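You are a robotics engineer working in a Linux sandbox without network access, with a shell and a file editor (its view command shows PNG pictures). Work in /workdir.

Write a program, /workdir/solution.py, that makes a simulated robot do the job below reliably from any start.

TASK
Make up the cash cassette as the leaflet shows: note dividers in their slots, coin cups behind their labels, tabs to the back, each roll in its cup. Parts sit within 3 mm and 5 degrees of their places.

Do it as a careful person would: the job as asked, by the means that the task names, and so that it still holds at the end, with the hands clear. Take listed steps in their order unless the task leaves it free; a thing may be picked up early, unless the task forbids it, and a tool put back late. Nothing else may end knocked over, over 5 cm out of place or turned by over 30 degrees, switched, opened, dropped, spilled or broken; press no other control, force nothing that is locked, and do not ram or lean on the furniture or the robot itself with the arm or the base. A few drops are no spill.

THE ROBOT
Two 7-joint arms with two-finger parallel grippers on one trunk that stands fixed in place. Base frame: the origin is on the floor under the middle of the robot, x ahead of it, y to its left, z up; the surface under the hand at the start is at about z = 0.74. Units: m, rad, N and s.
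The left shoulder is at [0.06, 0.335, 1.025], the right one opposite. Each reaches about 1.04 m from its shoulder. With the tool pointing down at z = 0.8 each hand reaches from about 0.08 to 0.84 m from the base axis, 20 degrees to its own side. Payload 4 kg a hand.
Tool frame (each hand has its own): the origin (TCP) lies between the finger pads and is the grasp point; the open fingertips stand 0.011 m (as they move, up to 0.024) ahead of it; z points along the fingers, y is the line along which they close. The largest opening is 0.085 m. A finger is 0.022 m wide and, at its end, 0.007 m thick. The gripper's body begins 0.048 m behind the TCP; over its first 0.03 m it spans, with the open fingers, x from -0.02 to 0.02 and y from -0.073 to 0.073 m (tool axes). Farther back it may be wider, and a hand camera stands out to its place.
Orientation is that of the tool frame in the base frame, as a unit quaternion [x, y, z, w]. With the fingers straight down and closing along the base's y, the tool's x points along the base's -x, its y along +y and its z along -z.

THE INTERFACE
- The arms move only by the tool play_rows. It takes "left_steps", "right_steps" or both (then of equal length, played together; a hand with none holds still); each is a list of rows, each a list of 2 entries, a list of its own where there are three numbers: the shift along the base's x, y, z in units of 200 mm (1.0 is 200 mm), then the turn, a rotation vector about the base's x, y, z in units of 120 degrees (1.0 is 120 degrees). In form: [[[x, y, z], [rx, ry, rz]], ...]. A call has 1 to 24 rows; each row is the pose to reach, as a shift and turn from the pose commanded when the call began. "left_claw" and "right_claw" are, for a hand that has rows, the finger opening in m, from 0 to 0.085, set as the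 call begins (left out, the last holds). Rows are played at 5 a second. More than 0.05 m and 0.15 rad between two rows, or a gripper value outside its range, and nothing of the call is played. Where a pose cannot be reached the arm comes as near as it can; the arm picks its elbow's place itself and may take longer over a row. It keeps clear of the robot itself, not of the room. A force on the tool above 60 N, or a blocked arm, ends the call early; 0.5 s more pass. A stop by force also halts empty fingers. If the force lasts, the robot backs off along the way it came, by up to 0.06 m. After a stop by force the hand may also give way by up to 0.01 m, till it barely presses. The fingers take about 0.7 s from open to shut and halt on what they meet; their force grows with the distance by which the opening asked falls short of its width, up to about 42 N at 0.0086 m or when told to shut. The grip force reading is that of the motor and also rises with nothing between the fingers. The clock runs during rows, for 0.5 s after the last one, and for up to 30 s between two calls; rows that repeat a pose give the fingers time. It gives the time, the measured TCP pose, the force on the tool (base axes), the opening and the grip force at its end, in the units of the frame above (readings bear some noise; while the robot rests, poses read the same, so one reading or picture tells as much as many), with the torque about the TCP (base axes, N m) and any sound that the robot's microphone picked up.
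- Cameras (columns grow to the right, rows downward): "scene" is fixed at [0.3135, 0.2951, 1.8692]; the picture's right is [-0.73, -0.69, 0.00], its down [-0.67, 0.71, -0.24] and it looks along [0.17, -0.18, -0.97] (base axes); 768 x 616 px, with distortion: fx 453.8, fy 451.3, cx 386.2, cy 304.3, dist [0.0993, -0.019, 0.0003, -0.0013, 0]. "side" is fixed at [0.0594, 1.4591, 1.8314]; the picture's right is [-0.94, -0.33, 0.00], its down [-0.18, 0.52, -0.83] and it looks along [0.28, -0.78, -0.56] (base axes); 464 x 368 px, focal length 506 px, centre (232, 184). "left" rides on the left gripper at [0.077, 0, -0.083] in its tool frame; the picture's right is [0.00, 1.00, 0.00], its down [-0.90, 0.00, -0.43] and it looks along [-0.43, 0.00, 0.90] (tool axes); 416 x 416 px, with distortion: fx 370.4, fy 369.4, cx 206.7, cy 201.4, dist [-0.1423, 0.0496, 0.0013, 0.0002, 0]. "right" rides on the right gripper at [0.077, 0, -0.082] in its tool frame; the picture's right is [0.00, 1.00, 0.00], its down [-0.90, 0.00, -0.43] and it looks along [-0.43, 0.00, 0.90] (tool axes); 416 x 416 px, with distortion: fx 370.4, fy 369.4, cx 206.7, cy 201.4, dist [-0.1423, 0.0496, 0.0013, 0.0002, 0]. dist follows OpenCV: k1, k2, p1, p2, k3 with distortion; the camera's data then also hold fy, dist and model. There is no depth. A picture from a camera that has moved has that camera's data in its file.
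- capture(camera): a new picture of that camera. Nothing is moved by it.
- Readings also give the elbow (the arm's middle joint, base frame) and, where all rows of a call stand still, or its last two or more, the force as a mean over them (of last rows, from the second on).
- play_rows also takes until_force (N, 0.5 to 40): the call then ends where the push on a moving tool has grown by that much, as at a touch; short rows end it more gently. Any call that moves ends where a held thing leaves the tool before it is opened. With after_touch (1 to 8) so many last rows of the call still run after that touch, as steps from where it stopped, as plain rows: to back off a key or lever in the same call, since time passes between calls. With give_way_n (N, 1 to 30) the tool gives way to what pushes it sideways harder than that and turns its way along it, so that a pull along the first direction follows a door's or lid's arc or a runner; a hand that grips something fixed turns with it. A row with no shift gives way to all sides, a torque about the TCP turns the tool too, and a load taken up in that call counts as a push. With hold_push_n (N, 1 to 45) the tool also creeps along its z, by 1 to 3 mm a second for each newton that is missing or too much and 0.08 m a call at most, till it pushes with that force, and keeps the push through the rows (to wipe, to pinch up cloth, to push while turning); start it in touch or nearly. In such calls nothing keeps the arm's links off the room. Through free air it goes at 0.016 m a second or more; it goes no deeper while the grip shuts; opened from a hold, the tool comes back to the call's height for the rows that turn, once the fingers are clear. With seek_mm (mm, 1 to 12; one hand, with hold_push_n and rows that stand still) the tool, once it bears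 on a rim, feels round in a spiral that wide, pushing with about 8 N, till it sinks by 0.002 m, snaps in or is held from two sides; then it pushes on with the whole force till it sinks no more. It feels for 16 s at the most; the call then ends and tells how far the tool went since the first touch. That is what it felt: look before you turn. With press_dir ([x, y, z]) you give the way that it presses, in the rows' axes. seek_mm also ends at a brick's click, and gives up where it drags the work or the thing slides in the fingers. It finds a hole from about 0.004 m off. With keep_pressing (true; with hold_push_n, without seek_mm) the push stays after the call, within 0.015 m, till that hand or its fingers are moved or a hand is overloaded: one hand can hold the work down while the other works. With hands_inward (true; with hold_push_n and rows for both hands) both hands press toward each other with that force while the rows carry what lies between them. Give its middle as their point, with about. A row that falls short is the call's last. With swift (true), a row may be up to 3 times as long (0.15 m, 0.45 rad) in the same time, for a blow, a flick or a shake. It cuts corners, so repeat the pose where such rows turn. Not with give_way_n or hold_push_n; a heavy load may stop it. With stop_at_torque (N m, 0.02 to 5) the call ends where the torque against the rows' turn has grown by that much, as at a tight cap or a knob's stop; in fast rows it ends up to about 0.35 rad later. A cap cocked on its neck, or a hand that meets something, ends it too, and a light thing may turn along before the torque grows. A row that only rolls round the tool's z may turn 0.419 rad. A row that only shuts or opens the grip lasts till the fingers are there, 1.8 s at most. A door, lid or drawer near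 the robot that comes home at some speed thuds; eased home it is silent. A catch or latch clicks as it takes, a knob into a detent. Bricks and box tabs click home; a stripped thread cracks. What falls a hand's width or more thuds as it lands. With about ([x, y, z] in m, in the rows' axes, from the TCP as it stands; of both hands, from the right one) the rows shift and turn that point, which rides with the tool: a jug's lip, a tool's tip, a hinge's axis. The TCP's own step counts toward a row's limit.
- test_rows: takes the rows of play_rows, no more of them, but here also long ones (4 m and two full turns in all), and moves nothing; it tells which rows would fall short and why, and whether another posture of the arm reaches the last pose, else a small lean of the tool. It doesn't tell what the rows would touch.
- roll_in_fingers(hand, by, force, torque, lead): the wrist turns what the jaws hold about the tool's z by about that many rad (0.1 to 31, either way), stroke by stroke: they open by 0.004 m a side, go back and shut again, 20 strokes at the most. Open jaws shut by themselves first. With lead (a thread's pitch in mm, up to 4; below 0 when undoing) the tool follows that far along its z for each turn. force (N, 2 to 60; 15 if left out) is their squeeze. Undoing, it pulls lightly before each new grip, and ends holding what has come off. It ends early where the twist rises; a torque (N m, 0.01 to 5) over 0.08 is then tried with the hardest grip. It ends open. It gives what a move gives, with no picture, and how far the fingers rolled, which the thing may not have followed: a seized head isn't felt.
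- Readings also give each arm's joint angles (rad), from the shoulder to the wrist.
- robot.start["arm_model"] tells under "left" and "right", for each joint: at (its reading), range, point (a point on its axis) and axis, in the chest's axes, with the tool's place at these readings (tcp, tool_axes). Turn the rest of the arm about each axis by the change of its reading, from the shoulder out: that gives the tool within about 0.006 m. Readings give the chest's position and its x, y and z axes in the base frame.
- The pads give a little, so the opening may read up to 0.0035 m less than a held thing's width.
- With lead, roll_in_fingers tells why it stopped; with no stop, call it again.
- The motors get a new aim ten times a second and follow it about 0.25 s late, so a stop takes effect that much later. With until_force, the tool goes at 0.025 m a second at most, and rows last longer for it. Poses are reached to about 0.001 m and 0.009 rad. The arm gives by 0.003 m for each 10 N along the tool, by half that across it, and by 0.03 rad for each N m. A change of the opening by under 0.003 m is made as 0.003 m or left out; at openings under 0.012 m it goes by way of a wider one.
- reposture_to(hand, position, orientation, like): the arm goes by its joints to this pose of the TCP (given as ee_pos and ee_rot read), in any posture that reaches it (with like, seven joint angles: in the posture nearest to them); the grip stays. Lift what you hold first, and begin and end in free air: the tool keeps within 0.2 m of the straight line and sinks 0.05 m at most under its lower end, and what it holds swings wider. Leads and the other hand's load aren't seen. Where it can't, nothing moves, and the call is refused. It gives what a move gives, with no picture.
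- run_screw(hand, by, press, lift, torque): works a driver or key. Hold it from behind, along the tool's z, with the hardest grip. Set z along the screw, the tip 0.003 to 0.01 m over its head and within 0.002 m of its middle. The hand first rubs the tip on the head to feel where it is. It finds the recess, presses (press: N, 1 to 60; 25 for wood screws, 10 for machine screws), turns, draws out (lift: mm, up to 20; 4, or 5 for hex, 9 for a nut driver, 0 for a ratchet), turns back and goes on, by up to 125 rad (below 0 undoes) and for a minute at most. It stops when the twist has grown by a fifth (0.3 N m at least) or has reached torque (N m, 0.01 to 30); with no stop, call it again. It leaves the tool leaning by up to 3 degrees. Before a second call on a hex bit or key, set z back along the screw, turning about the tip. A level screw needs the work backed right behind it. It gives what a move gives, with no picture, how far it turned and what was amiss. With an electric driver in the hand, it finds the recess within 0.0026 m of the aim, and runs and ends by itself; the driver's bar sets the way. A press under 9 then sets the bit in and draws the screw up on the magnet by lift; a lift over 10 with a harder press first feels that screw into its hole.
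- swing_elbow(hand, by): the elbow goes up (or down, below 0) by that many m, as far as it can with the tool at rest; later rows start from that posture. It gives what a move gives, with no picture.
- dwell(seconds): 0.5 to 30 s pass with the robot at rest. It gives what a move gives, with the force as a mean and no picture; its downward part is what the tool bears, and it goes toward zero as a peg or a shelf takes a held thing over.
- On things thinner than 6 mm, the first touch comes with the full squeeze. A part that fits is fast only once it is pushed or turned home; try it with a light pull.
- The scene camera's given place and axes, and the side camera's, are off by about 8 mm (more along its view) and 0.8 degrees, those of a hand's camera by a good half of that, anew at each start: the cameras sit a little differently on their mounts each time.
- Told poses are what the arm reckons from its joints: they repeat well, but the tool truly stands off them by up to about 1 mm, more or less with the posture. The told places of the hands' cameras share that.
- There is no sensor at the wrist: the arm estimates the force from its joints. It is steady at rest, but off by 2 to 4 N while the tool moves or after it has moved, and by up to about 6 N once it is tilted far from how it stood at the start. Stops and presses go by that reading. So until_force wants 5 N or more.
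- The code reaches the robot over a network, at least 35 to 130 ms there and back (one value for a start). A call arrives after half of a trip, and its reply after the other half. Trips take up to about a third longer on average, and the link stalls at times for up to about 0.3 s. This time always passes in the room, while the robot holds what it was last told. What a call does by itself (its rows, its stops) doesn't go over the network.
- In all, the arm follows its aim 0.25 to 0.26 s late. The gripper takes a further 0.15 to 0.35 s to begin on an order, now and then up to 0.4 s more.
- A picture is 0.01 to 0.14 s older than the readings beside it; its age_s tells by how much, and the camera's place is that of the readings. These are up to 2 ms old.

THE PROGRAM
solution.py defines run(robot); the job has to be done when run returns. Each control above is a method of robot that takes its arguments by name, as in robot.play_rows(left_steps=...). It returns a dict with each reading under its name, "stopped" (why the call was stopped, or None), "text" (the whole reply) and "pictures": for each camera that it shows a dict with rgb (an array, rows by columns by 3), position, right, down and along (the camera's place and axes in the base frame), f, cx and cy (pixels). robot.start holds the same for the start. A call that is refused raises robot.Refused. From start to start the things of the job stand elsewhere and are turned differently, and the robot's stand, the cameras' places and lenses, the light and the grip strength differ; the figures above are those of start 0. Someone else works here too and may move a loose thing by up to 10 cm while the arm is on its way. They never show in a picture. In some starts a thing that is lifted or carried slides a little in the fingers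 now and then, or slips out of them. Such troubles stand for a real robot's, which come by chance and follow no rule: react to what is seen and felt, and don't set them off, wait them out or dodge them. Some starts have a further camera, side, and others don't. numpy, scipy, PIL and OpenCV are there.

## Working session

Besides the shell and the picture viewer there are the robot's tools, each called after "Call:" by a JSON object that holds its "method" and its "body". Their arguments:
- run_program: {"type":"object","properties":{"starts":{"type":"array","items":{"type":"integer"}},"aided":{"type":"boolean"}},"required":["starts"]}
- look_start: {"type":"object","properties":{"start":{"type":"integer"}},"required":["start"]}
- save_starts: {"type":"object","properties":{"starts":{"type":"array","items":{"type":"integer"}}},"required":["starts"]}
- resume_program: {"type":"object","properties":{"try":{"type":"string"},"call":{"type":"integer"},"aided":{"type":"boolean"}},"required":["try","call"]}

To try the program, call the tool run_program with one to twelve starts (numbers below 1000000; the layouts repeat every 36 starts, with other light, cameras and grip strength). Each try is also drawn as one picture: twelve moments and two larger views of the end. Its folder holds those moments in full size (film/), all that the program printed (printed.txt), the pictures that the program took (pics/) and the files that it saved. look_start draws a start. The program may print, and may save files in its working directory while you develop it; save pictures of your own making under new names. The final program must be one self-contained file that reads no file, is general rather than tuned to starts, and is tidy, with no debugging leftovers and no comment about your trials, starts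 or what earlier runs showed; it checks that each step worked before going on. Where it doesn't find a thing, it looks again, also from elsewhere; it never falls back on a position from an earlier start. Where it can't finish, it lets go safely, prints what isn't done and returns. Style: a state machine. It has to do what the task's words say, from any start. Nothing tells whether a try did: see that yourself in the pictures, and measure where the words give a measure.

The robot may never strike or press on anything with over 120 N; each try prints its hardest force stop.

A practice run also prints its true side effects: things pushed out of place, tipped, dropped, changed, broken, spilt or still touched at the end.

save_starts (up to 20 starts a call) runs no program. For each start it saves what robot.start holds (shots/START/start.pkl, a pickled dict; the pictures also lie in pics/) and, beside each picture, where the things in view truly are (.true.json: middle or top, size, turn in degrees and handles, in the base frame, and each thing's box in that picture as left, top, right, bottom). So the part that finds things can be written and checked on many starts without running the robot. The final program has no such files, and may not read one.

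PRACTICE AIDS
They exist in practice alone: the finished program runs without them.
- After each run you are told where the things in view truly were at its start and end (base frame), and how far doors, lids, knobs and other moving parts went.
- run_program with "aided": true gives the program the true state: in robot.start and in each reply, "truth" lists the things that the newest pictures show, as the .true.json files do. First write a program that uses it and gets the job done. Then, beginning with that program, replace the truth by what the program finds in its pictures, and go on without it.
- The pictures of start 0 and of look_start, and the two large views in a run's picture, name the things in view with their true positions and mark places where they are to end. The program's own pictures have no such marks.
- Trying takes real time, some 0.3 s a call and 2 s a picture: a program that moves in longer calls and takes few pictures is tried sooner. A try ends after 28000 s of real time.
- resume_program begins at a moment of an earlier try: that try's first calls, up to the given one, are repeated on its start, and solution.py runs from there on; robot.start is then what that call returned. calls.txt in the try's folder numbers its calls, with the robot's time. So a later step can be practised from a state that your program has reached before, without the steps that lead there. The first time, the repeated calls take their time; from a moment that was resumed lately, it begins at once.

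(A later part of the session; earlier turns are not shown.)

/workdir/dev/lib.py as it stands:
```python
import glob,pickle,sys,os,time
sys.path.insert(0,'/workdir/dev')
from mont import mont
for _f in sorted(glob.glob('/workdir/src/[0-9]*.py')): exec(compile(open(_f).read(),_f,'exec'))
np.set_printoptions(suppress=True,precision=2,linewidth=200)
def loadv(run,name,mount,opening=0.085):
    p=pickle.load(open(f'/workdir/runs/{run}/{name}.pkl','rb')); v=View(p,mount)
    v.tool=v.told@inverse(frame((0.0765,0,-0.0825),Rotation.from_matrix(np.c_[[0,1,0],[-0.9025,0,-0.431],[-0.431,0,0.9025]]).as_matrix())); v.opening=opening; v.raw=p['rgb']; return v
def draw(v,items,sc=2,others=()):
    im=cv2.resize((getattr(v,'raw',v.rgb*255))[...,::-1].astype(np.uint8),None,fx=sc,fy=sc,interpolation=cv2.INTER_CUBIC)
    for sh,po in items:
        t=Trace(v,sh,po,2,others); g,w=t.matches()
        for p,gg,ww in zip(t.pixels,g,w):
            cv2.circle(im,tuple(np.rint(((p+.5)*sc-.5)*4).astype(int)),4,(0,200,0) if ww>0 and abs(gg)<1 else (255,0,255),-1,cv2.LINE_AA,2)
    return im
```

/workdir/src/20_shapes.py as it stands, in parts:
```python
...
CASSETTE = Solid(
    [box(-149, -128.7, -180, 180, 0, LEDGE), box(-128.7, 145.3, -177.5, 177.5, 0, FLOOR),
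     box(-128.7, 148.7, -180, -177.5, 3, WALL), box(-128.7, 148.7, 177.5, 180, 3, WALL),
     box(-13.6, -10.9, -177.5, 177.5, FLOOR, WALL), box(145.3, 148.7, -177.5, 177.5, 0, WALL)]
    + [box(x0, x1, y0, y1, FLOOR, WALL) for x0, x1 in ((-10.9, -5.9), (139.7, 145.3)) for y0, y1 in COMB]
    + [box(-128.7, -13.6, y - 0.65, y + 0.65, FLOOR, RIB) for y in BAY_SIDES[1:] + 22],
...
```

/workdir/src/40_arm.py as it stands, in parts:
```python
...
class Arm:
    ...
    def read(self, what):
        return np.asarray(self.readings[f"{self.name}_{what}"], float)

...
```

View /workdir/runs/017_start96/film.png

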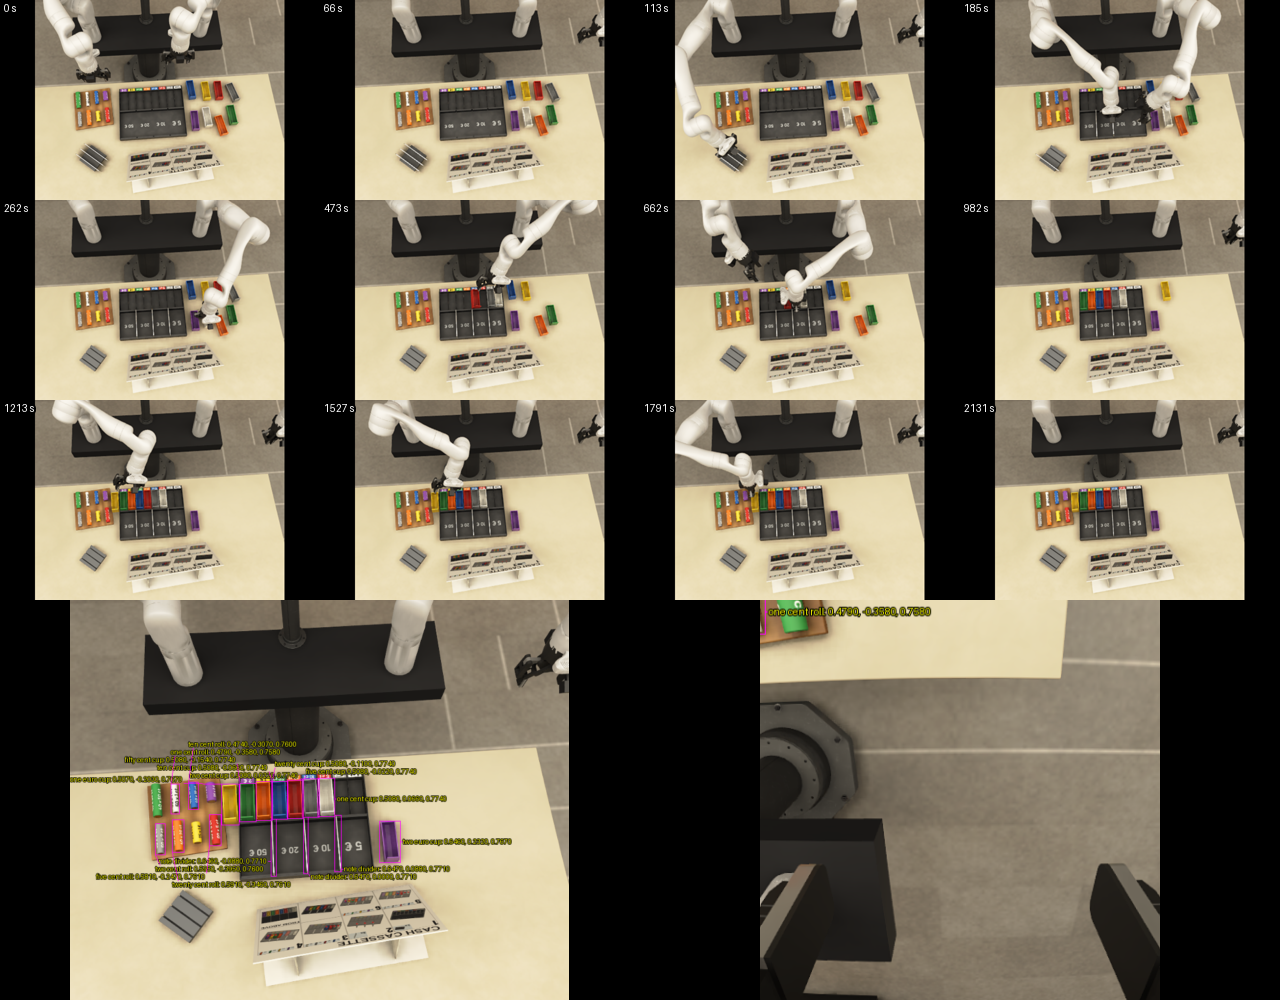

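```bash
cd /workdir; python3 - <<'E'
import glob,re,numpy as np
for r in sorted(glob.glob('runs/01[467]_*')):
    seen={}
    try: L=open(r+'/log.txt').read().split('\n')
    except: continue
    for l in L:
        m=re.match(r'\s+(anchor|WEAK CASSETTE) v(\d+) q([\d.]+)',l)
        if m: seen.setdefault(int(m[2]),float(m[3]))
    k=sorted(seen); w=[];c=[];i=0
    while i<len(k):
        if k[i]+1 in seen: w.append(seen[k[i]]); c.append(seen[k[i]+1]); i+=2
        else: w.append(seen[k[i]]); c.append(np.nan); i+=1
    if w: print(r[5:],len(w),'wide',np.sort(w)[:3],'close',np.sort(c)[:3],'max',np.sort(np.fmax(w,c))[:3])
E
```

```text
014_start17 60 wide [0.65 0.67 0.68] close [0.47 0.54 0.6 ] max [0.71 0.71 0.73]
014_start18 64 wide [0.58 0.62 0.65] close [0.63 0.64 0.64] max [0.71 0.72 0.73]
014_start2 6 wide [0.76 0.78 0.82] close [0.71 0.78 0.79] max [0.82 0.82 0.85]
014_start24 140 wide [0.6  0.62 0.63] close [0. 0. 0.] max [0.64 0.64 0.64]
014_start25 3 wide [0.76 0.84 0.89] close [0.96 0.99 1.  ] max [0.96 0.99 1.  ]
014_start26 59 wide [0.7  0.73 0.74] close [0.66 0.68 0.7 ] max [0.74 0.75 0.77]
014_start27 60 wide [0.67 0.7  0.72] close [0.56 0.6  0.62] max [0.7  0.75 0.75]
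014_start28 65 wide [0.61 0.64 0.66] close [0.59 0.6  0.61] max [0.67 0.71 0.73]
014_start29 65 wide [0.6  0.66 0.66] close [0.41 0.6  0.62] max [0.6  0.74 0.75]
014_start32 57 wide [0.54 0.64 0.64] close [0.52 0.55 0.6 ] max [0.69 0.7  0.73]
014_start9 3 wide [0.73 0.89 0.93] close [0.86 0.89 0.95] max [0.89 0.93 0.95]
016_start45 9 wide [0.79 0.79 0.81] close [0.88 0.92 0.93] max [0.88 0.92 0.93]
016_start53 9 wide [0.8  0.82 0.82] close [0.94 0.95 0.97] max [0.94 0.95 0.97]
016_start58 9 wide [0.81 0.85 0.87] close [0.95 0.99 1.  ] max [0.95 0.99 1.  ]
016_start59 9 wide [0.76 0.82 0.83] close [0.95 0.96 0.98] max [0.95 0.96 0.98]
017_start102 59 wide [0.67 0.73 0.74] close [0.5  0.69 0.71] max [0.77 0.78 0.78]
017_start103 61 wide [0.66 0.69 0.71] close [0.59 0.6  0.64] max [0.72 0.73 0.77]
017_start105 61 wide [0.72 0.74 0.75] close [0.61 0.63 0.64] max [0.78 0.8  0.8 ]
017_start106 65 wide [0.65 0.74 0.75] close [0.53 0.69 0.7 ] max [0.73 0.76 0.77]
017_start107 62 wide [0.63 0.63 0.64] close [0.42 0.46 0.56] max [0.66 0.7  0.7 ]
017_start73 62 wide [0.67 0.67 0.68] close [0.49 0.62 0.63] max [0.73 0.74 0.8 ]
017_start81 64 wide [0.72 0.72 0.74] close [0.64 0.66 0.68] max [0.78 0.79 0.8 ]
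017_start91 63 wide [0.65 0.74 0.75] close [0.62 0.73 0.75] max [0.74 0.75 0.77]
017_start94 61 wide [0.61 0.63 0.65] close [0.57 0.6  0.62] max [0.74 0.77 0.77]
017_start95 63 wide [0.71 0.73 0.74] close [0.63 0.69 0.69] max [0.73 0.76 0.77]
017_start96 42 wide [0.2  0.2  0.32] close [0.5  0.51 0.57] max [0.2  0.2  0.32]
017_start99 61 wide [0.64 0.71 0.73] close [0.62 0.62 0.66] max [0.73 0.76 0.78]
```

```bash
cd /workdir; cat src/40_arm.py src/50_things.py
```

```text
# ---------------------------------------------------------------- the arms

DOWN = np.diag([1.0, -1.0, -1.0, 1.0])  # fingers down, the camera on the far side
SHOULDER = np.array([0.06, 0.33, 1.025])
UPPER_ARM, FOREARM, WRIST_TO_TCP = 0.4208, 0.3143, 0.3095
JOINT_LIMITS = np.array([2.9, 2.1, 2.9, 2.42, 2.9, 1.95, 2.7])
FULL_STRETCH = 0.722
ELBOW_OUT = 35 * DEG
WIDE = 0.085
FAST, STEADY, SLOW, CREEP = 0.045, 0.025, 0.006, 0.002  # m per row
TOUCH = 8.0
PLUMB = 25 * DEG  # the pitch at which the camera looks straight down


def hand_boxes(opening):
    """Fingers, knuckles, body, camera and wrist, in the tool's frame."""
    knuckle = 62 + opening / 8 / MM
    return np.vstack([finger_boxes(opening), [
        box(-20, 20, -knuckle, knuckle, -95, -48), box(-40, 40, -45, 45, -140, -76),
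        box(-65, 0, -25, 25, -145, -90), box(40, 102, -22, 22, -118, -74),
        box(-48, 80, -48, 48, -360, -140)]])


def attitude(spin=0.0, pitch=0.0):
    """The hand turned about the upright, its fingers pitched toward the side of its camera."""
    return turn(z=spin) @ DOWN @ turn(y=pitch)


class Arm:
    def __init__(self, robot, name, readings):
        self.robot, self.name, self.readings = robot, name, readings
        self.side = 1 if name == "left" else -1
        self.mount = Mount()
        self.offset = np.zeros(3)  # brings its told positions in line with the other arm's
        self.camera = inverse(self.pose) @ self.look().told
        self.rest = shift(0.36, 0.58 * self.side, 1.08) @ DOWN

    def read(self, what):
        return np.asarray(self.readings[f"{self.name}_{what}"], float)

    @property
    def pose(self):
        return frame(self.read("ee_pos") + self.offset, Rotation.from_quat(self.read("ee_rot")).as_matrix())

    @property
    def opening(self):
        return float(self.read("gripper_width"))

    def look(self):
        self.readings.update(self.robot.capture(camera=self.name))
        picture = self.readings["pictures"][self.name]
        return View(dict(picture, position=picture["position"] + self.offset), self.mount, self.pose, self.opening)

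    def wrist(self, pose):
        """The wrist as seen from the shoulder; the right arm is the left one's mirror image."""
        return carry(pose, (0, 0, -WRIST_TO_TCP)) * (1, self.side, 1) - SHOULDER

    def posture(self, pose):
        """The joint angles that reach the pose with the elbow up and out, or None."""
        wrist = self.wrist(pose)
        stretch = np.linalg.norm(wrist)
        if not 0.2 < stretch < FULL_STRETCH:
            return None
        way = wrist / stretch
        out = unit(np.cross(UP, way))
        ahead = (UPPER_ARM ** 2 - FOREARM ** 2 + stretch ** 2) / (2 * stretch)
        elbow = way * ahead + np.sqrt(UPPER_ARM ** 2 - ahead ** 2) * (
            np.cross(way, out) * np.cos(ELBOW_OUT) + out * np.sin(ELBOW_OUT))
        joints, link = [], Rotation.identity()
        for bone in (elbow, wrist - elbow):
            x, y, z = link.inv().apply(unit(bone))
            joints += [np.arctan2(y, x), np.arccos(z)]
            link = link * Rotation.from_euler("ZY", joints[-2:])
        mirror = np.diag([1, self.side, 1])
        axes = link.as_matrix().T @ mirror @ pose[:3, :3] @ mirror
        joints += [np.arctan2(axes[1, 2], axes[0, 2]), np.arccos(np.clip(axes[2, 2], -1, 1)),
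                   np.arctan2(-axes[2, 1], axes[2, 0])]
        joints[0] *= -1
        return np.array(joints) if np.all(np.abs(joints) < JOINT_LIMITS) else None

    def strain(self, pose):
        """0 for a pose that is reached with ease, about 1 for an awkward one, endless beyond reach."""
        joints = self.posture(pose)
        if joints is None:
            return np.inf
        stretch = np.linalg.norm(self.wrist(pose))
        return np.maximum([(stretch - 0.69) / 0.03, (0.36 - stretch) / 0.06, abs(joints[4]) - 1.2,
                           (0.6 - joints[5]) / 0.3, (abs(joints[6]) - 1.5) / 1.2], 0).sum()

    def viewpoint(self, target, distance, axes):
        """The tool's pose, with these axes, at which the camera looks at the target from that far."""
        return shift(*(target - carry(axes @ self.camera, (0, 0, distance)))) @ axes

    def _call(self, control, **arguments):
        try:
            self.readings.update(control(**arguments))
        except self.robot.Refused:
            return False
        return not self.readings["stopped"]

    def _play(self, poses, start, claw=None, **options):
        rows = [[((pose[:3, 3] - start[:3, 3]) / 0.2).tolist(),
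                 (untwist(pose @ inverse(start))[3:] / (120 * DEG)).tolist()] for pose in poses]
        options[f"{self.name}_steps"] = rows
        if claw is not None:
            options[f"{self.name}_claw"] = float(claw)
        return self._call(self.robot.play_rows, **options)

    def leg(self, start, goal, pace, turning=0.125):
        """Eased rows from start to goal; the hand spins the way round that its last joint allows."""
        leans = [lean(pose @ DOWN) for pose in (start, goal)]
        spins = [heading(levelled(pose @ DOWN)) for pose in (start, goal)]
        now, then = self.posture(start), self.posture(goal)
        rough = 0 if now is None or then is None else self.side * (now[6] - then[6])
        first = np.r_[start[:3, 3], leans[0][:2], spins[0]]
        change = np.r_[goal[:3, 3], leans[1][:2], spins[1]] - first
        change[5] = rough + wrap(change[5] - rough)
        rows = max(np.linalg.norm(change[:3]) / pace, np.linalg.norm(change[3:]) / min(turning, 12 * pace))
        count = int(np.ceil(rows)) + 2
        speeds = np.minimum(np.minimum(np.arange(count), np.arange(count)[::-1]) + 1, 3)
        return [shift(*v[:3]) @ turn(*v[3:5]) @ attitude(v[5])
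                for v in first + np.outer(np.cumsum(speeds) / speeds.sum(), change)]

    def move(self, *goals, pace=FAST, **options):
        """Go through the goals and come to rest; False where the arm was stopped or fell short."""
        start, poses = self.pose, []
        for before, goal in zip((start,) + goals, goals):
            if not near(before, goal, 0.1 * MM, 0.05 * DEG):
                poses += self.leg(before, goal, pace, 0.25) + [goal] if options.get("swift") else self.leg(before, goal, pace)
        poses.append(goals[-1])
        for chunk in np.array_split(poses, np.ceil(len(poses) / 24)):
            if not self._play(chunk, start, **options):
                return False
            start = chunk[-1]
            if not near(self.pose, start, 8 * MM, 3 * DEG):
                return False
        return True

    def feel(self, *goals, pace=SLOW, force=TOUCH):
        """Move, but stop at a touch; True where the way was free."""
        return self.move(*goals, pace=pace, until_force=force)

    def set_fingers(self, opening):
        self._play([self.pose] * 2, self.pose, claw=opening)

    def straighten(self, pose):
        """Go to a pose in free air by the joints, so as to arrive in the usual posture."""
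        return self._call(self.robot.reposture_to, hand=self.name, position=pose[:3, 3].tolist(),
                          orientation=Rotation.from_matrix(pose[:3, :3]).as_quat().tolist(),
                          like=self.posture(pose).tolist())

    def is_twisted(self):
        usual = self.posture(self.pose)
        return usual is None or np.abs(self.read("joint angles") - usual)[[1, 3, 4, 5, 6]].max() > 0.5


# ---------------------------------------------------------------- the things and how to hold them

COINS = ("1 ct", "2 ct", "5 ct", "10 ct", "20 ct", "50 ct", "1 euro", "2 euro")
HUES = ((-10, 9), (200, 232), (15, 36), (105, 150), (42, 68), (262, 305))  # from 5 ct upward
NEUTRAL = (0.0, 0.2)
DARK = Colour(vivid=NEUTRAL, shade=(0.0, 0.6))
CUP_COLOURS = [Colour(vivid=NEUTRAL, shade=(0.72, 2.0)), Colour(vivid=NEUTRAL, shade=(0.28, 0.62)),
               *map(Colour, HUES)]
ROLL_COLOURS = [Colour(vivid=NEUTRAL, shade=(0.9, 2.0)), Colour(vivid=NEUTRAL, shade=(0.5, 1.0)),
                *map(Colour, HUES[:2]), Colour((20, 48), (0.42, 1.0), (0.9, 2.0)), *map(Colour, HUES[3:])]
MAT = Colour((20, 42), (0.3, 0.65))
AHEAD, LEFT = np.eye(3)[:2]
HALF_TURN = turn(z=np.pi)
OVERTURN = turn(x=np.pi)


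def both_ways(*values):
    return [0] * (0 in values) + [value * sign for value in values if value for sign in (1, -1)]


PITCHES = both_ways(0, 8, 16, 24, 32, 40)
ALL_PITCHES = both_ways(0, 15, 30, 45, 60, 75, 90)


@dataclass(eq=False)
class Grasp:
    pose: np.ndarray    # of the tool, in the frame of the thing
    width: float
    opening: float
    cost: float
    grope: float = 0.0  # so much deeper the fingers go, unless they touch what it lies on

    @property
    def spare(self):
        """So much less deep it still holds."""
        return 8 * MM if self.width < 5 * MM else 2 * MM


def pinches(tip, closing, width, opening, cost=0.0, approach=-UP, pitches=PITCHES, grope=0.0):
    """Grasps that close along a line, with the fingers' foremost corner as deep as the tip (all in mm)."""
    for across, pitch in itertools.product((closing, -closing), pitches):
        middle = (np.array(tip) - approach * 11 * abs(np.sin(pitch * DEG))) * MM
        pose = frame(middle, np.c_[np.cross(across, approach), across, approach]) @ turn(y=pitch * DEG)
        yield Grasp(pose @ shift(z=-tip_reach(width * MM)), width * MM, opening * MM,
                    cost + (abs(pitch) + max(-pitch, 0) / 2) / 30, grope * MM)


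class Thing:
    """A part that has a seat in the cassette."""
    hand = "right"
    turns = 18      # steps of 10 degrees until it looks the same again
    drop = 0.0      # from how high above its seat it may be let go
    sure = 0.7      # the share of its edges that has to agree with a picture
    coloured = 0.45  # the share of it that has to show its colour
    leeway = np.array([2 * MM, 2 * MM, 0])  # an offset that doesn't count, since its seat encloses it
    play = np.array([6 * MM, 3 * MM, 0, 0, 0, 3 * DEG])  # so far round its seat it is looked for
    freedom = np.ones(6)
    stance = np.eye(4)
    ridges = ()

    def __init__(self, name, shape, paint, seat):
        self.name, self.shape, self.paint, self.seat = name, shape, paint, seat
        self.pose, self.missing, self.seated = None, True, False
        self.tries = self.postponed = self.centrings = 0
        self.misgrasps = []  # poses of the tool at which a grasp failed
        self.stray = False  # it may lie any way up, and on anything

    @property
    def colour(self):
        """A stray thing may turn a face to the light that is brighter than its top view."""
        return replace(self.paint, shade=(self.paint.shade[0], self.paint.shade[1] * (1.5 if self.stray else 1)))

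    def twins(self, pose):
        """The poses that are as good as this one."""
        return [pose, pose @ HALF_TURN]

    def rivals(self, pose):
        """The poses that a picture may pass off as this one."""
        return [pose]

    def variants(self, pose):
        """The same for a stray thing."""
        return self.rivals(pose)

    def guesses(self, views):
        return laid_on_lines(views, self.shape, self.colour, self.ridges)

    def fit(self, views, poses, span, others, guesses=1, play=0.0):
        """The best fit near any of the poses; the first of them is favoured."""
        fits = [locate(views, self.shape, pose, span * self.freedom, others, None, guesses, play * self.freedom)
                for pose in poses]
        return max(fits, key=lambda fit: fit.quality + 0.015 * (fit is fits[0]))

    def proven(self, views, fit, others):
        """The fit, judged by whatever tells of the thing besides its edges."""
        return fit

    def has_own_print(self, views, pose, others=()):
        return True

    def is_laid_out(self, view, pose):
        """Whether it shows as one of its kind does before it has been touched."""
        return True

    def routes(self, goal):
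        """The ways by which it may be carried, the best first, each as its poses on the way."""
        return [[goal]]

    def entry(self, attempt):
        """The way from just above the cassette's walls into the seat, relative to the seat."""
        return [shift(z=(WALL + 4 - FLOOR) * MM)]

    def stroke(self, way):
        """How a fingertip that bears on it moves, to draw it that way."""
        return way

    def tint(self, views, pose):
        return np.median([self.colour.share(view, carry(pose, self.shape.core)) for view in views])

    def foot(self, pose):
        return carry(pose, corners(self.shape.bounds))[:, 2].min()

    def middle(self, pose):
        return carry(pose, self.shape.bounds.mean(0))

    def crest(self):
        """The highest point of its waist, or the middle of its top where that is level."""
        body = self.shape.body
        return carry(self.pose, body.mean(0) + np.ptp(body, axis=0) * (0, 0.5, 0.5) * np.clip(self.pose[2, :3] / 0.3, -1, 1))

    def off_seat(self):
        """How far its middle is from its place, and by what angle it is turned from it."""
        off = (self.middle(self.pose) - self.middle(self.seat)) @ self.seat[:3, :3]
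        return (np.linalg.norm(np.maximum(np.abs(off) - self.leeway, 0)),
                min(apart(self.seat, pose)[1] for pose in self.twins(self.pose)))

    def is_in_view(self, views):
        return np.mean([view.shows(carry(self.pose, self.shape.core)) for view in views]) > 0.9

    def is_home(self):
        return not self.missing and bool(np.all(np.less(self.off_seat(), (2.8 * MM, 4.5 * DEG))))


class Divider(Thing):
    sure = 0.6
    coloured = 0.25
    leeway = np.array([12 * MM, 0, 0])
    stance = turn(x=np.pi / 2)
    ridges = [shift(z=24 * MM)]

    def __init__(self, name, seat):
        super().__init__(f"{name} note divider", DIVIDER, Colour(vivid=NEUTRAL, shade=(0.55, 2.0)), seat)

    def rivals(self, pose):
        return [rival for rival in (pose, pose @ OVERTURN) if rival[2, 2] > -0.8]

    def variants(self, pose):
        """Only the upper rim may show, and then its lean is uncertain."""
        rim = shift(z=np.copysign(24 * MM, pose[2, 2]))
        return self.rivals(pose) + [pose @ rim @ turn(x=angle * DEG) @ inverse(rim) for angle in both_ways(7, 14, 21, 28)]

    def grasps(self):
        for x in both_ways(0, 15, 30):
            yield from pinches((x, 0, -4), LEFT, 3, 18, abs(x) / 40)

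    def rare_grasps(self):
        """By its faces from any edge, and from edge to edge."""
        for x, side, depth in itertools.product(both_ways(0, 22, 44, 60), (1, -1), (28, 15)):
            yield from pinches((x, 0, side * (24 - depth)), LEFT, 3, 16, abs(x) / 30 + (28 - depth) / 20,
                               -side * UP, ALL_PITCHES)
        for x, side, skew in itertools.product(both_ways(0, 20, 40, 56), (1, -1), np.array(both_ways(0, 10, 20)) * DEG):
            _, approach, closing = turn(x=skew)[:3, :3].T * side
            width = 48 * np.cos(skew) + 3 * abs(np.sin(skew))
            yield from pinches(x * AHEAD + approach * (24 * abs(np.sin(skew)) - 1.5), closing, width, width + 10,
                               1.5 + abs(x) / 60 + abs(skew) * 4, approach, both_ways(0, 12, 25), 9)

    def entry(self, attempt):
        """The far corner goes in first and slides up to the wall; then the near corner swings in."""
        corner, extra = shift(77.4 * MM, 0, -24 * MM), 0.5 * (attempt % 3)
        steps = [(-2.5, 4, 4), (-2.5, -6, 4), (0.8 + extra, -6, 4), (1 + extra, -6, 0), (0.3 + extra, -8, 0)]
        return [shift(x * MM, 0, (WALL - FLOOR + z) * MM) @ corner @ turn(y=tilt * DEG) @ inverse(corner)
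                for x, z, tilt in steps]


class Cup(Thing):
    hand = "left"
    turns = 36
    drop = 12 * MM
    ridges = [shift(0, y * MM, z * MM) @ turn(z=angle) for y in (-19.5, 19.5) for z in (1, RIM) for angle in (0, np.pi)]

    def __init__(self, coin, seat):
        super().__init__(f"{COINS[coin]} cup", CUP, CUP_COLOURS[coin], seat)

    def twins(self, pose):
        return [pose]

    def rivals(self, pose):
        return [pose, pose @ HALF_TURN]

    def grasps(self):
        for x, y in itertools.product(both_ways(0, 20), both_ways(18.7)):
            yield from pinches((x, y, RIM - 17), LEFT, 2.5, 13, abs(x) / 50)
        yield from pinches((53.7, 0, TAB - 25), AHEAD, 2.5, 13, 1.0)
        yield from pinches((-53.7, 0, RIM - 16), AHEAD, 2.5, 13, 2.0)

    def rare_grasps(self):
        """By the end of a side wall, by the tab from the side, and round the body."""
        for x, y in itertools.product(both_ways(36), both_ways(18.7)):
            yield from pinches((x, y, RIM - 14), LEFT, 2.5, 13, 1.2, pitches=ALL_PITCHES)
        for y in both_ways(0, 6):
            yield from pinches((53.7, y, TAB - 21), AHEAD, 2.5, 13, 1.0, pitches=ALL_PITCHES)
        for x, side in itertools.product(both_ways(0, 20, 38), (1, -1)):
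            yield from pinches((x, 0, RIM / 2 - 9 * side), LEFT, 40, 50, 2.5, -side * UP, ALL_PITCHES)
            yield from pinches((x, -10 * side, RIM / 2), UP, RIM, RIM + 10, 2.5, -side * LEFT, ALL_PITCHES)


class Roll(Thing):
    drop = 34 * MM
    freedom = np.array([1, 1, 1, 0, 1, 1])

    def __init__(self, coin, cup):
        shape = ROLLS[coin]
        super().__init__(f"{COINS[coin]} roll", shape, ROLL_COLOURS[coin],
                         cup.seat @ shift(z=3.8 * MM + shape.radius))
        self.play = np.r_[self.leeway[0], Thing.play[1:]]
        self.ink = {0: -1, 1: 1}.get(coin, 0)
        self.leeway = np.array([52 * MM - shape.length / 2, 17 * MM - shape.radius, 2 * MM])

    def twins(self, pose):
        upright = pose @ turn(x=np.arctan2(-pose[2, 1], pose[2, 2]))
        return [twin @ turn(x=angle * DEG) for twin in super().twins(upright)
                for angle in (both_ways(0, 15, 30, 60, 90) if self.stray else [0])]

    def guesses(self, views):
        return slid_along_sight(views, self.shape, self.colour)

    def proven(self, views, fit, others):
        return replace(fit, quality=(fit.quality + print_agreement(views, self.shape, self.twins(fit.pose)[0], others)) / 2)

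    def has_own_print(self, views, pose, others=()):
        """Of the two pale wrappers, one has dark lettering and the other bright."""
        return not self.ink or self.ink * print_contrast(views, self.shape, self.twins(pose)[0], others) > 0.015

    def is_laid_out(self, view, pose):
        beside = np.array(list(itertools.product((-20, 0, 20), (-22, 22), [-8]))) * MM
        return MAT.share(view, carry(pose, beside)) > 0.3 and self.has_own_print([view], pose)

    def routes(self, goal):
        """Across the cups, so that it can't fall into a wrong one."""
        goal = goal @ shift(x=-5 * MM)
        aside = carry(inverse(goal), self.pose[:3, 3])[1]
        across = [[goal @ shift(y=aside) @ quarter, goal @ quarter, goal]
                  for quarter in (turn(z=np.pi / 2), turn(z=-np.pi / 2))]
        return across * bool(abs(aside) > 0.03) + [[goal]]

    def stroke(self, way):
        """Sideways it rolls, half as far as the finger goes, and it mustn't roll out from under it."""
        across = way - self.pose[:3, 0] * (way @ self.pose[:3, 0])
        return (way + across) * (1, 1, 0) / max(np.linalg.norm(across) / (6 * MM), 1)

    def way_to_middle(self):
        return self.seat[:3, 0] * ((self.seat - self.pose)[:3, 3] @ self.seat[:3, 0])

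    def grasps(self):
        radius = self.shape.radius / MM
        for depth in (min(radius - 2, 10), radius - 4.6):
            yield from pinches((0, 0, -depth), LEFT, 2 * radius, 2 * radius + 9, (10 - depth) / 2)

    def rare_grasps(self):
        """Off its middle, steeply, and from end to end."""
        radius, length = self.shape.radius / MM, self.shape.length / MM
        for x, depth in itertools.product(np.linspace(5 - length / 2, length / 2 - 5, 11), (12, radius - 2, 3)):
            yield from pinches((x, 0, -depth), LEFT, 2 * radius, 2 * radius + 7, 1 + abs(x) / 15 + (12 - depth) / 3,
                               pitches=[pitch for pitch in ALL_PITCHES if abs(pitch) < 8 * depth])
        if length < 80:
            yield from pinches((0, 0, -4), AHEAD, length, min(length + 10, 85), 4.0)
```

```bash
cd /workdir; cp -r src dev/src_017; cd dev; python3 - <<'E'
from ed import *
import inspect; print(inspect.getsource(sub)); print(inspect.getsource(between))
E
cd ..; for s in 102 106 103 107; do echo == $s; grep -B3 -A4 "check>HUNT" runs/017_start$s/log.txt | sed 's/  */ /g' | grep -v anchor | cut -c1-130; done; for s in 81 73 94 106 107; do echo == $s; grep -B4 -A4 "grasp>CHOOSE" runs/017_start$s/log.txt | sed 's/  */ /g' | grep -v anchor | cut -c1-130; done
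```

```text
def sub(p,*pairs):
    p='/workdir/src/'+p; s=open(p).read()
    for a,b in zip(pairs[::2],pairs[1::2]):
        assert a in s,(p,a)
        s=s.replace(a,b)
    open(p,'w').write(s)

def between(p,a,b,new):
    p='/workdir/src/'+p; s=open(p).read(); i=s.index(a); j=s.index(b,i+1) if b else len(s)
    open(p,'w').write(s[:i]+new+s[j:])

== 102
 fit v171 q0.89 s1.00 tint1.00 d [ 0.2 0.4 0.7 0. -0.2 0.7] 
 check>HUNT #468 cpu0.6 off 0.0 mm 0.0 deg
 survey v172 1 euro roll seated q0.74 
 hunt>CHOOSE #475 cpu12.4 
2 EURO ROLL try 1 #475 t1010
 fit v175 q0.98 s1.00 tint1.00 d [ 1.3 -0.7 0. 0. 0. -0. ] 
== 106
 fit v174 q0.57 s1.00 tint1.00 d [ 0.7 0.6 0.9 -0. 0. 1.9] 
 check>HUNT #465 cpu0.6 off 0.0 mm 0.1 deg
 survey v175 1 euro roll seated q0.87 
 hunt>CHOOSE #472 cpu12.5 
 #475 STOP stopped in row 8 (right hand): the force on the tool changed by as much as was asked; the commanded pose now lies on th
 feel stop: off [-0.1 0.6 9.5] F [-0.9 1.2 2.4] w 0.0
== 103
 fit v132 q0.60 s0.96 tint0.96 d [-0.5 -2.4 -0.7 0. 0.2 0.1] 
 check>HUNT #357 cpu0.7 off 0.0 mm 0.1 deg
 survey v133 5 ct roll seated q0.80 
 hunt>CHOOSE #364 cpu13.9 
10 CT ROLL try 1 #364 t764
 fit v136 q0.99 s1.00 tint1.00 d [0.2 0.4 0. 0. 0. 0.3] 
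--
 fit v171 q0.87 s1.00 tint1.00 d [1.5 0.9 1. 0. 0.2 0. ] 
 check>HUNT #459 cpu0.5 off 0.0 mm 0.0 deg
 survey v172 1 euro roll seated q0.82 
 hunt>CHOOSE #466 cpu12.3 
2 EURO ROLL try 1 #466 t962
 fit v175 q1.00 s1.00 tint1.00 d [ 1.3 -0.3 0. 0. 0. -0. ] 
--
 fit v186 q0.87 s1.00 tint1.00 d [-1.1 1.2 1. -0. -0. 0.2] 
 check>HUNT #495 cpu0.6 off 0.0 mm 0.1 deg
 survey v187 2 euro roll seated q0.88 
 hunt>CHOOSE #502 cpu10.4 
 return_rack>INSPECT #502 cpu0.0 
 survey v190 right note divider seated q0.96 
== 107
 fit v170 q0.45 s1.00 tint1.00 d [ 2.7 -1.5 0.8 0. -0.2 -0.4] 
 check>HUNT #462 cpu0.6 off 0.0 mm 0.1 deg
 survey v171 1 euro roll seated q0.68 
 hunt>CHOOSE #469 cpu13.0 
 #472 STOP stopped in row 9 (right hand): the force on the tool changed by as much as was asked; the commanded pose now lies on th
 feel stop: off [0.2 0.5 9.4] F [-1.1 0. 0.8] w 0.0
== 81
50 CT CUP try 1 #232 t502
 fit v89 q1.00 s0.96 tint0.98 d [ 0.2 -0.6 0. 0. 0. -0. ] 
 find>PLAN #235 cpu0.1 
 plan>GRASP #235 cpu0.1 l w2 tip[ 0 -19 16] z[ 0.3 0. -1. ] cost1.0
 grasp>CHOOSE #237 cpu0.2 
50 CT CUP try 2 #237 t514
 fit v91 q0.23 s0.93 tint0.00 d [ 1.3 5.3 0. 0. 0. -1.2] 
 find>PLAN #239 cpu1.2 
 plan>GRASP #239 cpu0.1 l w2 tip[ 0 -19 15] z[ 0.1 0. -1. ] cost0.7
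== 73
2 CT CUP try 1 #149 t339
 fit v58 q1.00 s0.94 tint0.99 d [ 0.8 -0.7 0. 0. 0. -0. ] 
 find>PLAN #152 cpu0.1 
 plan>GRASP #152 cpu0.1 l w2 tip[ 0 -19 13] z[ 0. 0. -1.] cost0.4
 grasp>CHOOSE #154 cpu0.2 
2 CT CUP try 2 #154 t350
 fit v60 q0.29 s0.99 tint0.00 d [7.4 6.7 0. 0. 0. 2.3] 
 find>PLAN #156 cpu1.6 
 plan>GRASP #156 cpu0.1 l w2 tip[ 0 -19 13] z[ 0. 0. -1.] cost0.4
== 94
LEFT NOTE DIVIDER try 1 #128 t334
 rack v48 [False] [ 873.4 -251.5 -124.9] ['']
 find>PLAN #132 cpu1.0 
 plan>GRASP #132 cpu0.0 r w3 tip[0 0 3] z[ 0.6 0. -0.8] cost2.5
 grasp>CHOOSE #134 cpu0.1 
LEFT NOTE DIVIDER try 2 #134 t350
 rack v50 [False] [ 872.9 -251.6 -124.9] ['']
 find>PLAN #136 cpu1.0 
 plan>GRASP #136 cpu0.0 r w3 tip[0 0 3] z[ 0.6 0. -0.8] cost2.5
 grasp>CHOOSE #138 cpu0.1 
LEFT NOTE DIVIDER try 3 #138 t359
 rack v52 [True] [ 872.9 -251.6 -124.9] ['']
 update v52 missing ['left note divider']
 rack v53 [True] [ 872.9 -251.6 -124.9] ['']
== 106
1 CT CUP try 1 #108 t252
 fit v43 q0.77 s0.93 tint0.99 d [ -0.3 -0.1 0. 0. 0. 179.9] 
 find>PLAN #111 cpu0.3 
 plan>GRASP #111 cpu0.1 l w2 tip[ 0 -19 13] z[ 0. 0. -1.] cost0.4
 grasp>CHOOSE #113 cpu0.2 
1 CT CUP try 2 #113 t264
 fit v45 q0.07 s0.92 tint1.00 d [-7.5 -2.8 0. 0. 0. -0.9] 
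 find>PLAN #115 cpu2.9 
 plan>GRASP #115 cpu0.1 l w2 tip[ 0 -19 15] z[ 0.1 0. -1. ] cost1.1
== 107
 find>PLAN #271 cpu0.2 
 plan>GRASP #271 cpu0.1 l w2 tip[-54 0 17] z[ 0. -0.3 -1. ] cost3.1
 fingers 0: w 0.0 f 24 F [-0.1 0.9 0.4]
 fingers 13: w 12.8 f 0 F [0. 1. 0.3]
 grasp>CHOOSE #277 cpu0.2 
2 EURO CUP try 2 #277 t646
 fit v103 q0.09 s0.92 tint0.29 d [-3.9 -1.5 0. 0. 0. 2.2] 
 find>PLAN #279 cpu1.2 
 plan>GRASP #279 cpu0.1 l w2 tip[-54 0 17] z[ 0. -0.3 -1. ] cost4.0
```

```bash
cd /workdir; W=130 dev/lg 017_start94 'RIGHT NOTE' '1 CT CUP' | grep -v "fit v" | head -90; echo; W=130 dev/lg 017_start107 '2 EURO CUP' '1 CT ROLL' | head -30; cd dev; OMP_NUM_THREADS=1 python3 rv.py 017_start94 4 0.8 48r 49r 52r 53r
```

```text
RIGHT NOTE DIVIDER try 1 #39 t108
 rack v20 [False] [915.2 -264.5 -90.] ['']
 plan>PULL_RACK #41 cpu26.6 
 rack v21 [True] [869.3 -250. -125.3] ['']
 pull_rack>CHOOSE #49 cpu1.5 
RIGHT NOTE DIVIDER try 2 #49 t157
 rack v22 [True] [869.3 -250. -125.3] ['']
 update v22 missing ['right note divider']
 rack v23 [False] [874.3 -251.4 -125.1] ['']
 rack v24 [False] [874.3 -251.4 -125.] ['']
 plan>GRASP #55 r w3 tip[0 0 2] z[0.5 0. -0.8] cost1.6
 fingers 0: w 2.6 f 16 F [1.1 2.2 0.2]
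 carry>ALIGN #62 F[0.6 2.2 -2.8] w2.6 TWISTED [0.5 0.9 -0.1 1.3 0.7 0.5 -1.1]
 lower>CHECK #74 F[-0.2 1.6 -2.1] w18.2 TWISTED [0.5 0.9 -0.1 1.3 0.7 0.6 -1.]
 check>CHOOSE #76 off 0.7 mm 0.2 deg
MIDDLE NOTE DIVIDER try 1 #76 t204
 rack v32 [False] [873.7 -251.4 -124.9] ['']
 plan>GRASP #79 r w3 tip[0 0 2] z[0.5 0. -0.8] cost2.4
 fingers 0: w 2.6 f 16 F [2.4 1.9 2.3]
 #86 STOP  14 (right hand): LEFT THE TOOL
 carry>SET_DOWN #86 F[0.1 2.7 0.5] w0.0 TWISTED [0.7 1. 0. 1. 0.5 0.7 -0.9]
 set_down>CHOOSE #88 
MIDDLE NOTE DIVIDER try 2 #88 t233
 survey v34 middle note divider stray [63. -8. 36.] up[-0. -1. 0.] q0.96 
 hunt>PLAN #94 cpu21.7 
 plan>GRASP #94 cpu3.8 r w48 tip[40 4 0] z[-0.2 -1. 0.] => l w3 tip[-30 0 -2] z[0.1 0. -1.] cost6.5
 fingers 0: w 47.9 f 21 F [0.3 0.9 1.]
 carry>HAND_OVER #101 F[0.7 0.7 -1.5] w47.9
 fingers 0: w 2.6 f 16 F [0.3 -0.9 0.]
 hand_over>CARRY #112 cpu3.2 
 carry>ALIGN #114 F[0.6 -3.1 0.3] w2.6
 lower>CHECK #126 F[0.8 -1.9 0.8] w18.2
 check>CHOOSE #128 off 0.3 mm 0.3 deg
LEFT NOTE DIVIDER try 1 #128 t334
 rack v48 [False] [873.4 -251.5 -124.9] ['']
 plan>GRASP #132 r w3 tip[0 0 3] z[0.6 0. -0.8] cost2.5
 grasp>CHOOSE #134 
LEFT NOTE DIVIDER try 2 #134 t350
 rack v50 [False] [872.9 -251.6 -124.9] ['']
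 plan>GRASP #136 r w3 tip[0 0 3] z[0.6 0. -0.8] cost2.5
 grasp>CHOOSE #138 
LEFT NOTE DIVIDER try 3 #138 t359
 rack v52 [True] [872.9 -251.6 -124.9] ['']
 update v52 missing ['left note divider']
 rack v53 [True] [872.9 -251.6 -124.9] ['']
 update v53 missing ['left note divider']
 rack v54 [False] [873.2 -251.5 -124.9] ['']
 rack v55 [False] [873.4 -251.4 -124.9] ['']
 plan>GRASP #146 r w3 tip[0 0 3] z[0.6 0. -0.8] cost2.5
 fingers 0: w 2.6 f 16 F [0.1 2.7 -0.4]
 carry>ALIGN #153 F[0.5 2.5 -2.7] w2.6 TWISTED [0.9 1.1 0.4 0.9 0.2 0.7 -1.]
 lower>CHECK #165 F[1.3 5.2 -1.3] w18.2 TWISTED [0.9 1.1 0.4 0.9 0.2 0.7 -1.]
 check>CHOOSE #167 off 0.4 mm 0.3 deg

2 EURO CUP try 1 #268 t625
 fit v101 q1.00 s0.94 tint0.99 d [0.1 -0.1 0. 0. 0. -0.] 
 plan>GRASP #271 l w2 tip[-54 0 17] z[0. -0.3 -1.] cost3.1
 fingers 0: w 0.0 f 24 F [-0.1 0.9 0.4]
 grasp>CHOOSE #277 
2 EURO CUP try 2 #277 t646
 fit v103 q0.09 s0.92 tint0.29 d [-3.9 -1.5 0. 0. 0. 2.2] 
 plan>GRASP #279 l w2 tip[-54 0 17] z[0. -0.3 -1.] cost4.0
 fingers 0: w 2.7 f 25 F [0.5 -0.8 0.4]
 carry>ALIGN #286 F[1.1 0.1 0.5] w2.7
 WEAK CASSETTE v106 q0.46 [-0.7 0.2 -0.1 0.1 -0. 0.1]
 fit v106 q0.95 s0.89 tint1.00 d [0.4 -0. 0.6 0.1 0. 0.1] 
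 WEAK CASSETTE v107 q0.20 [113.2 121.7 -1.8 0. -0.2 -4.1]
 WEAK CASSETTE v107 q0.44 [-0.5 79.7 -0.8 0.3 -0.1 0.5]
 WEAK CASSETTE v107 q0.17 [-113.1 84.3 0. -0. -0. -178.9]
 WEAK CASSETTE v107 q0.40 [-2.3 121. -0.1 -0. 0. 0.9]
 WEAK CASSETTE v107 q0.41 [-8.4 39.5 -0.3 0. 0.1 -0.2]
 WEAK CASSETTE v107 q0.46 [-4.2 170.9 -0.2 0.1 -0. -1.4]
 WEAK CASSETTE v107 q0.45 [-6.4 213. 0. 0. 0. -0.5]
 WEAK CASSETTE v107 q0.26 [-1.2 -49.4 -0.1 -0.1 0. 0.2]
 WEAK CASSETTE v107 q0.53 [-1.1 266.9 0.1 -0. -0. 0.5]
 WEAK CASSETTE v107 q0.20 [-0.6 -88.7 0.2 -0. -0. -0.]
 fit v108 q0.89 s0.89 tint1.00 d [0.3 -0.3 -1.2 -0. 0.5 0.2] 
 lower>CHECK #296 F[0.3 0.6 -0.4] w12.8
 fit v110 q0.95 s0.81 tint1.00 d [-0.1 -0.4 -0. -0.2 0.2 -0.1] 
 check>CHOOSE #298 off 0.0 mm 0.3 deg
```

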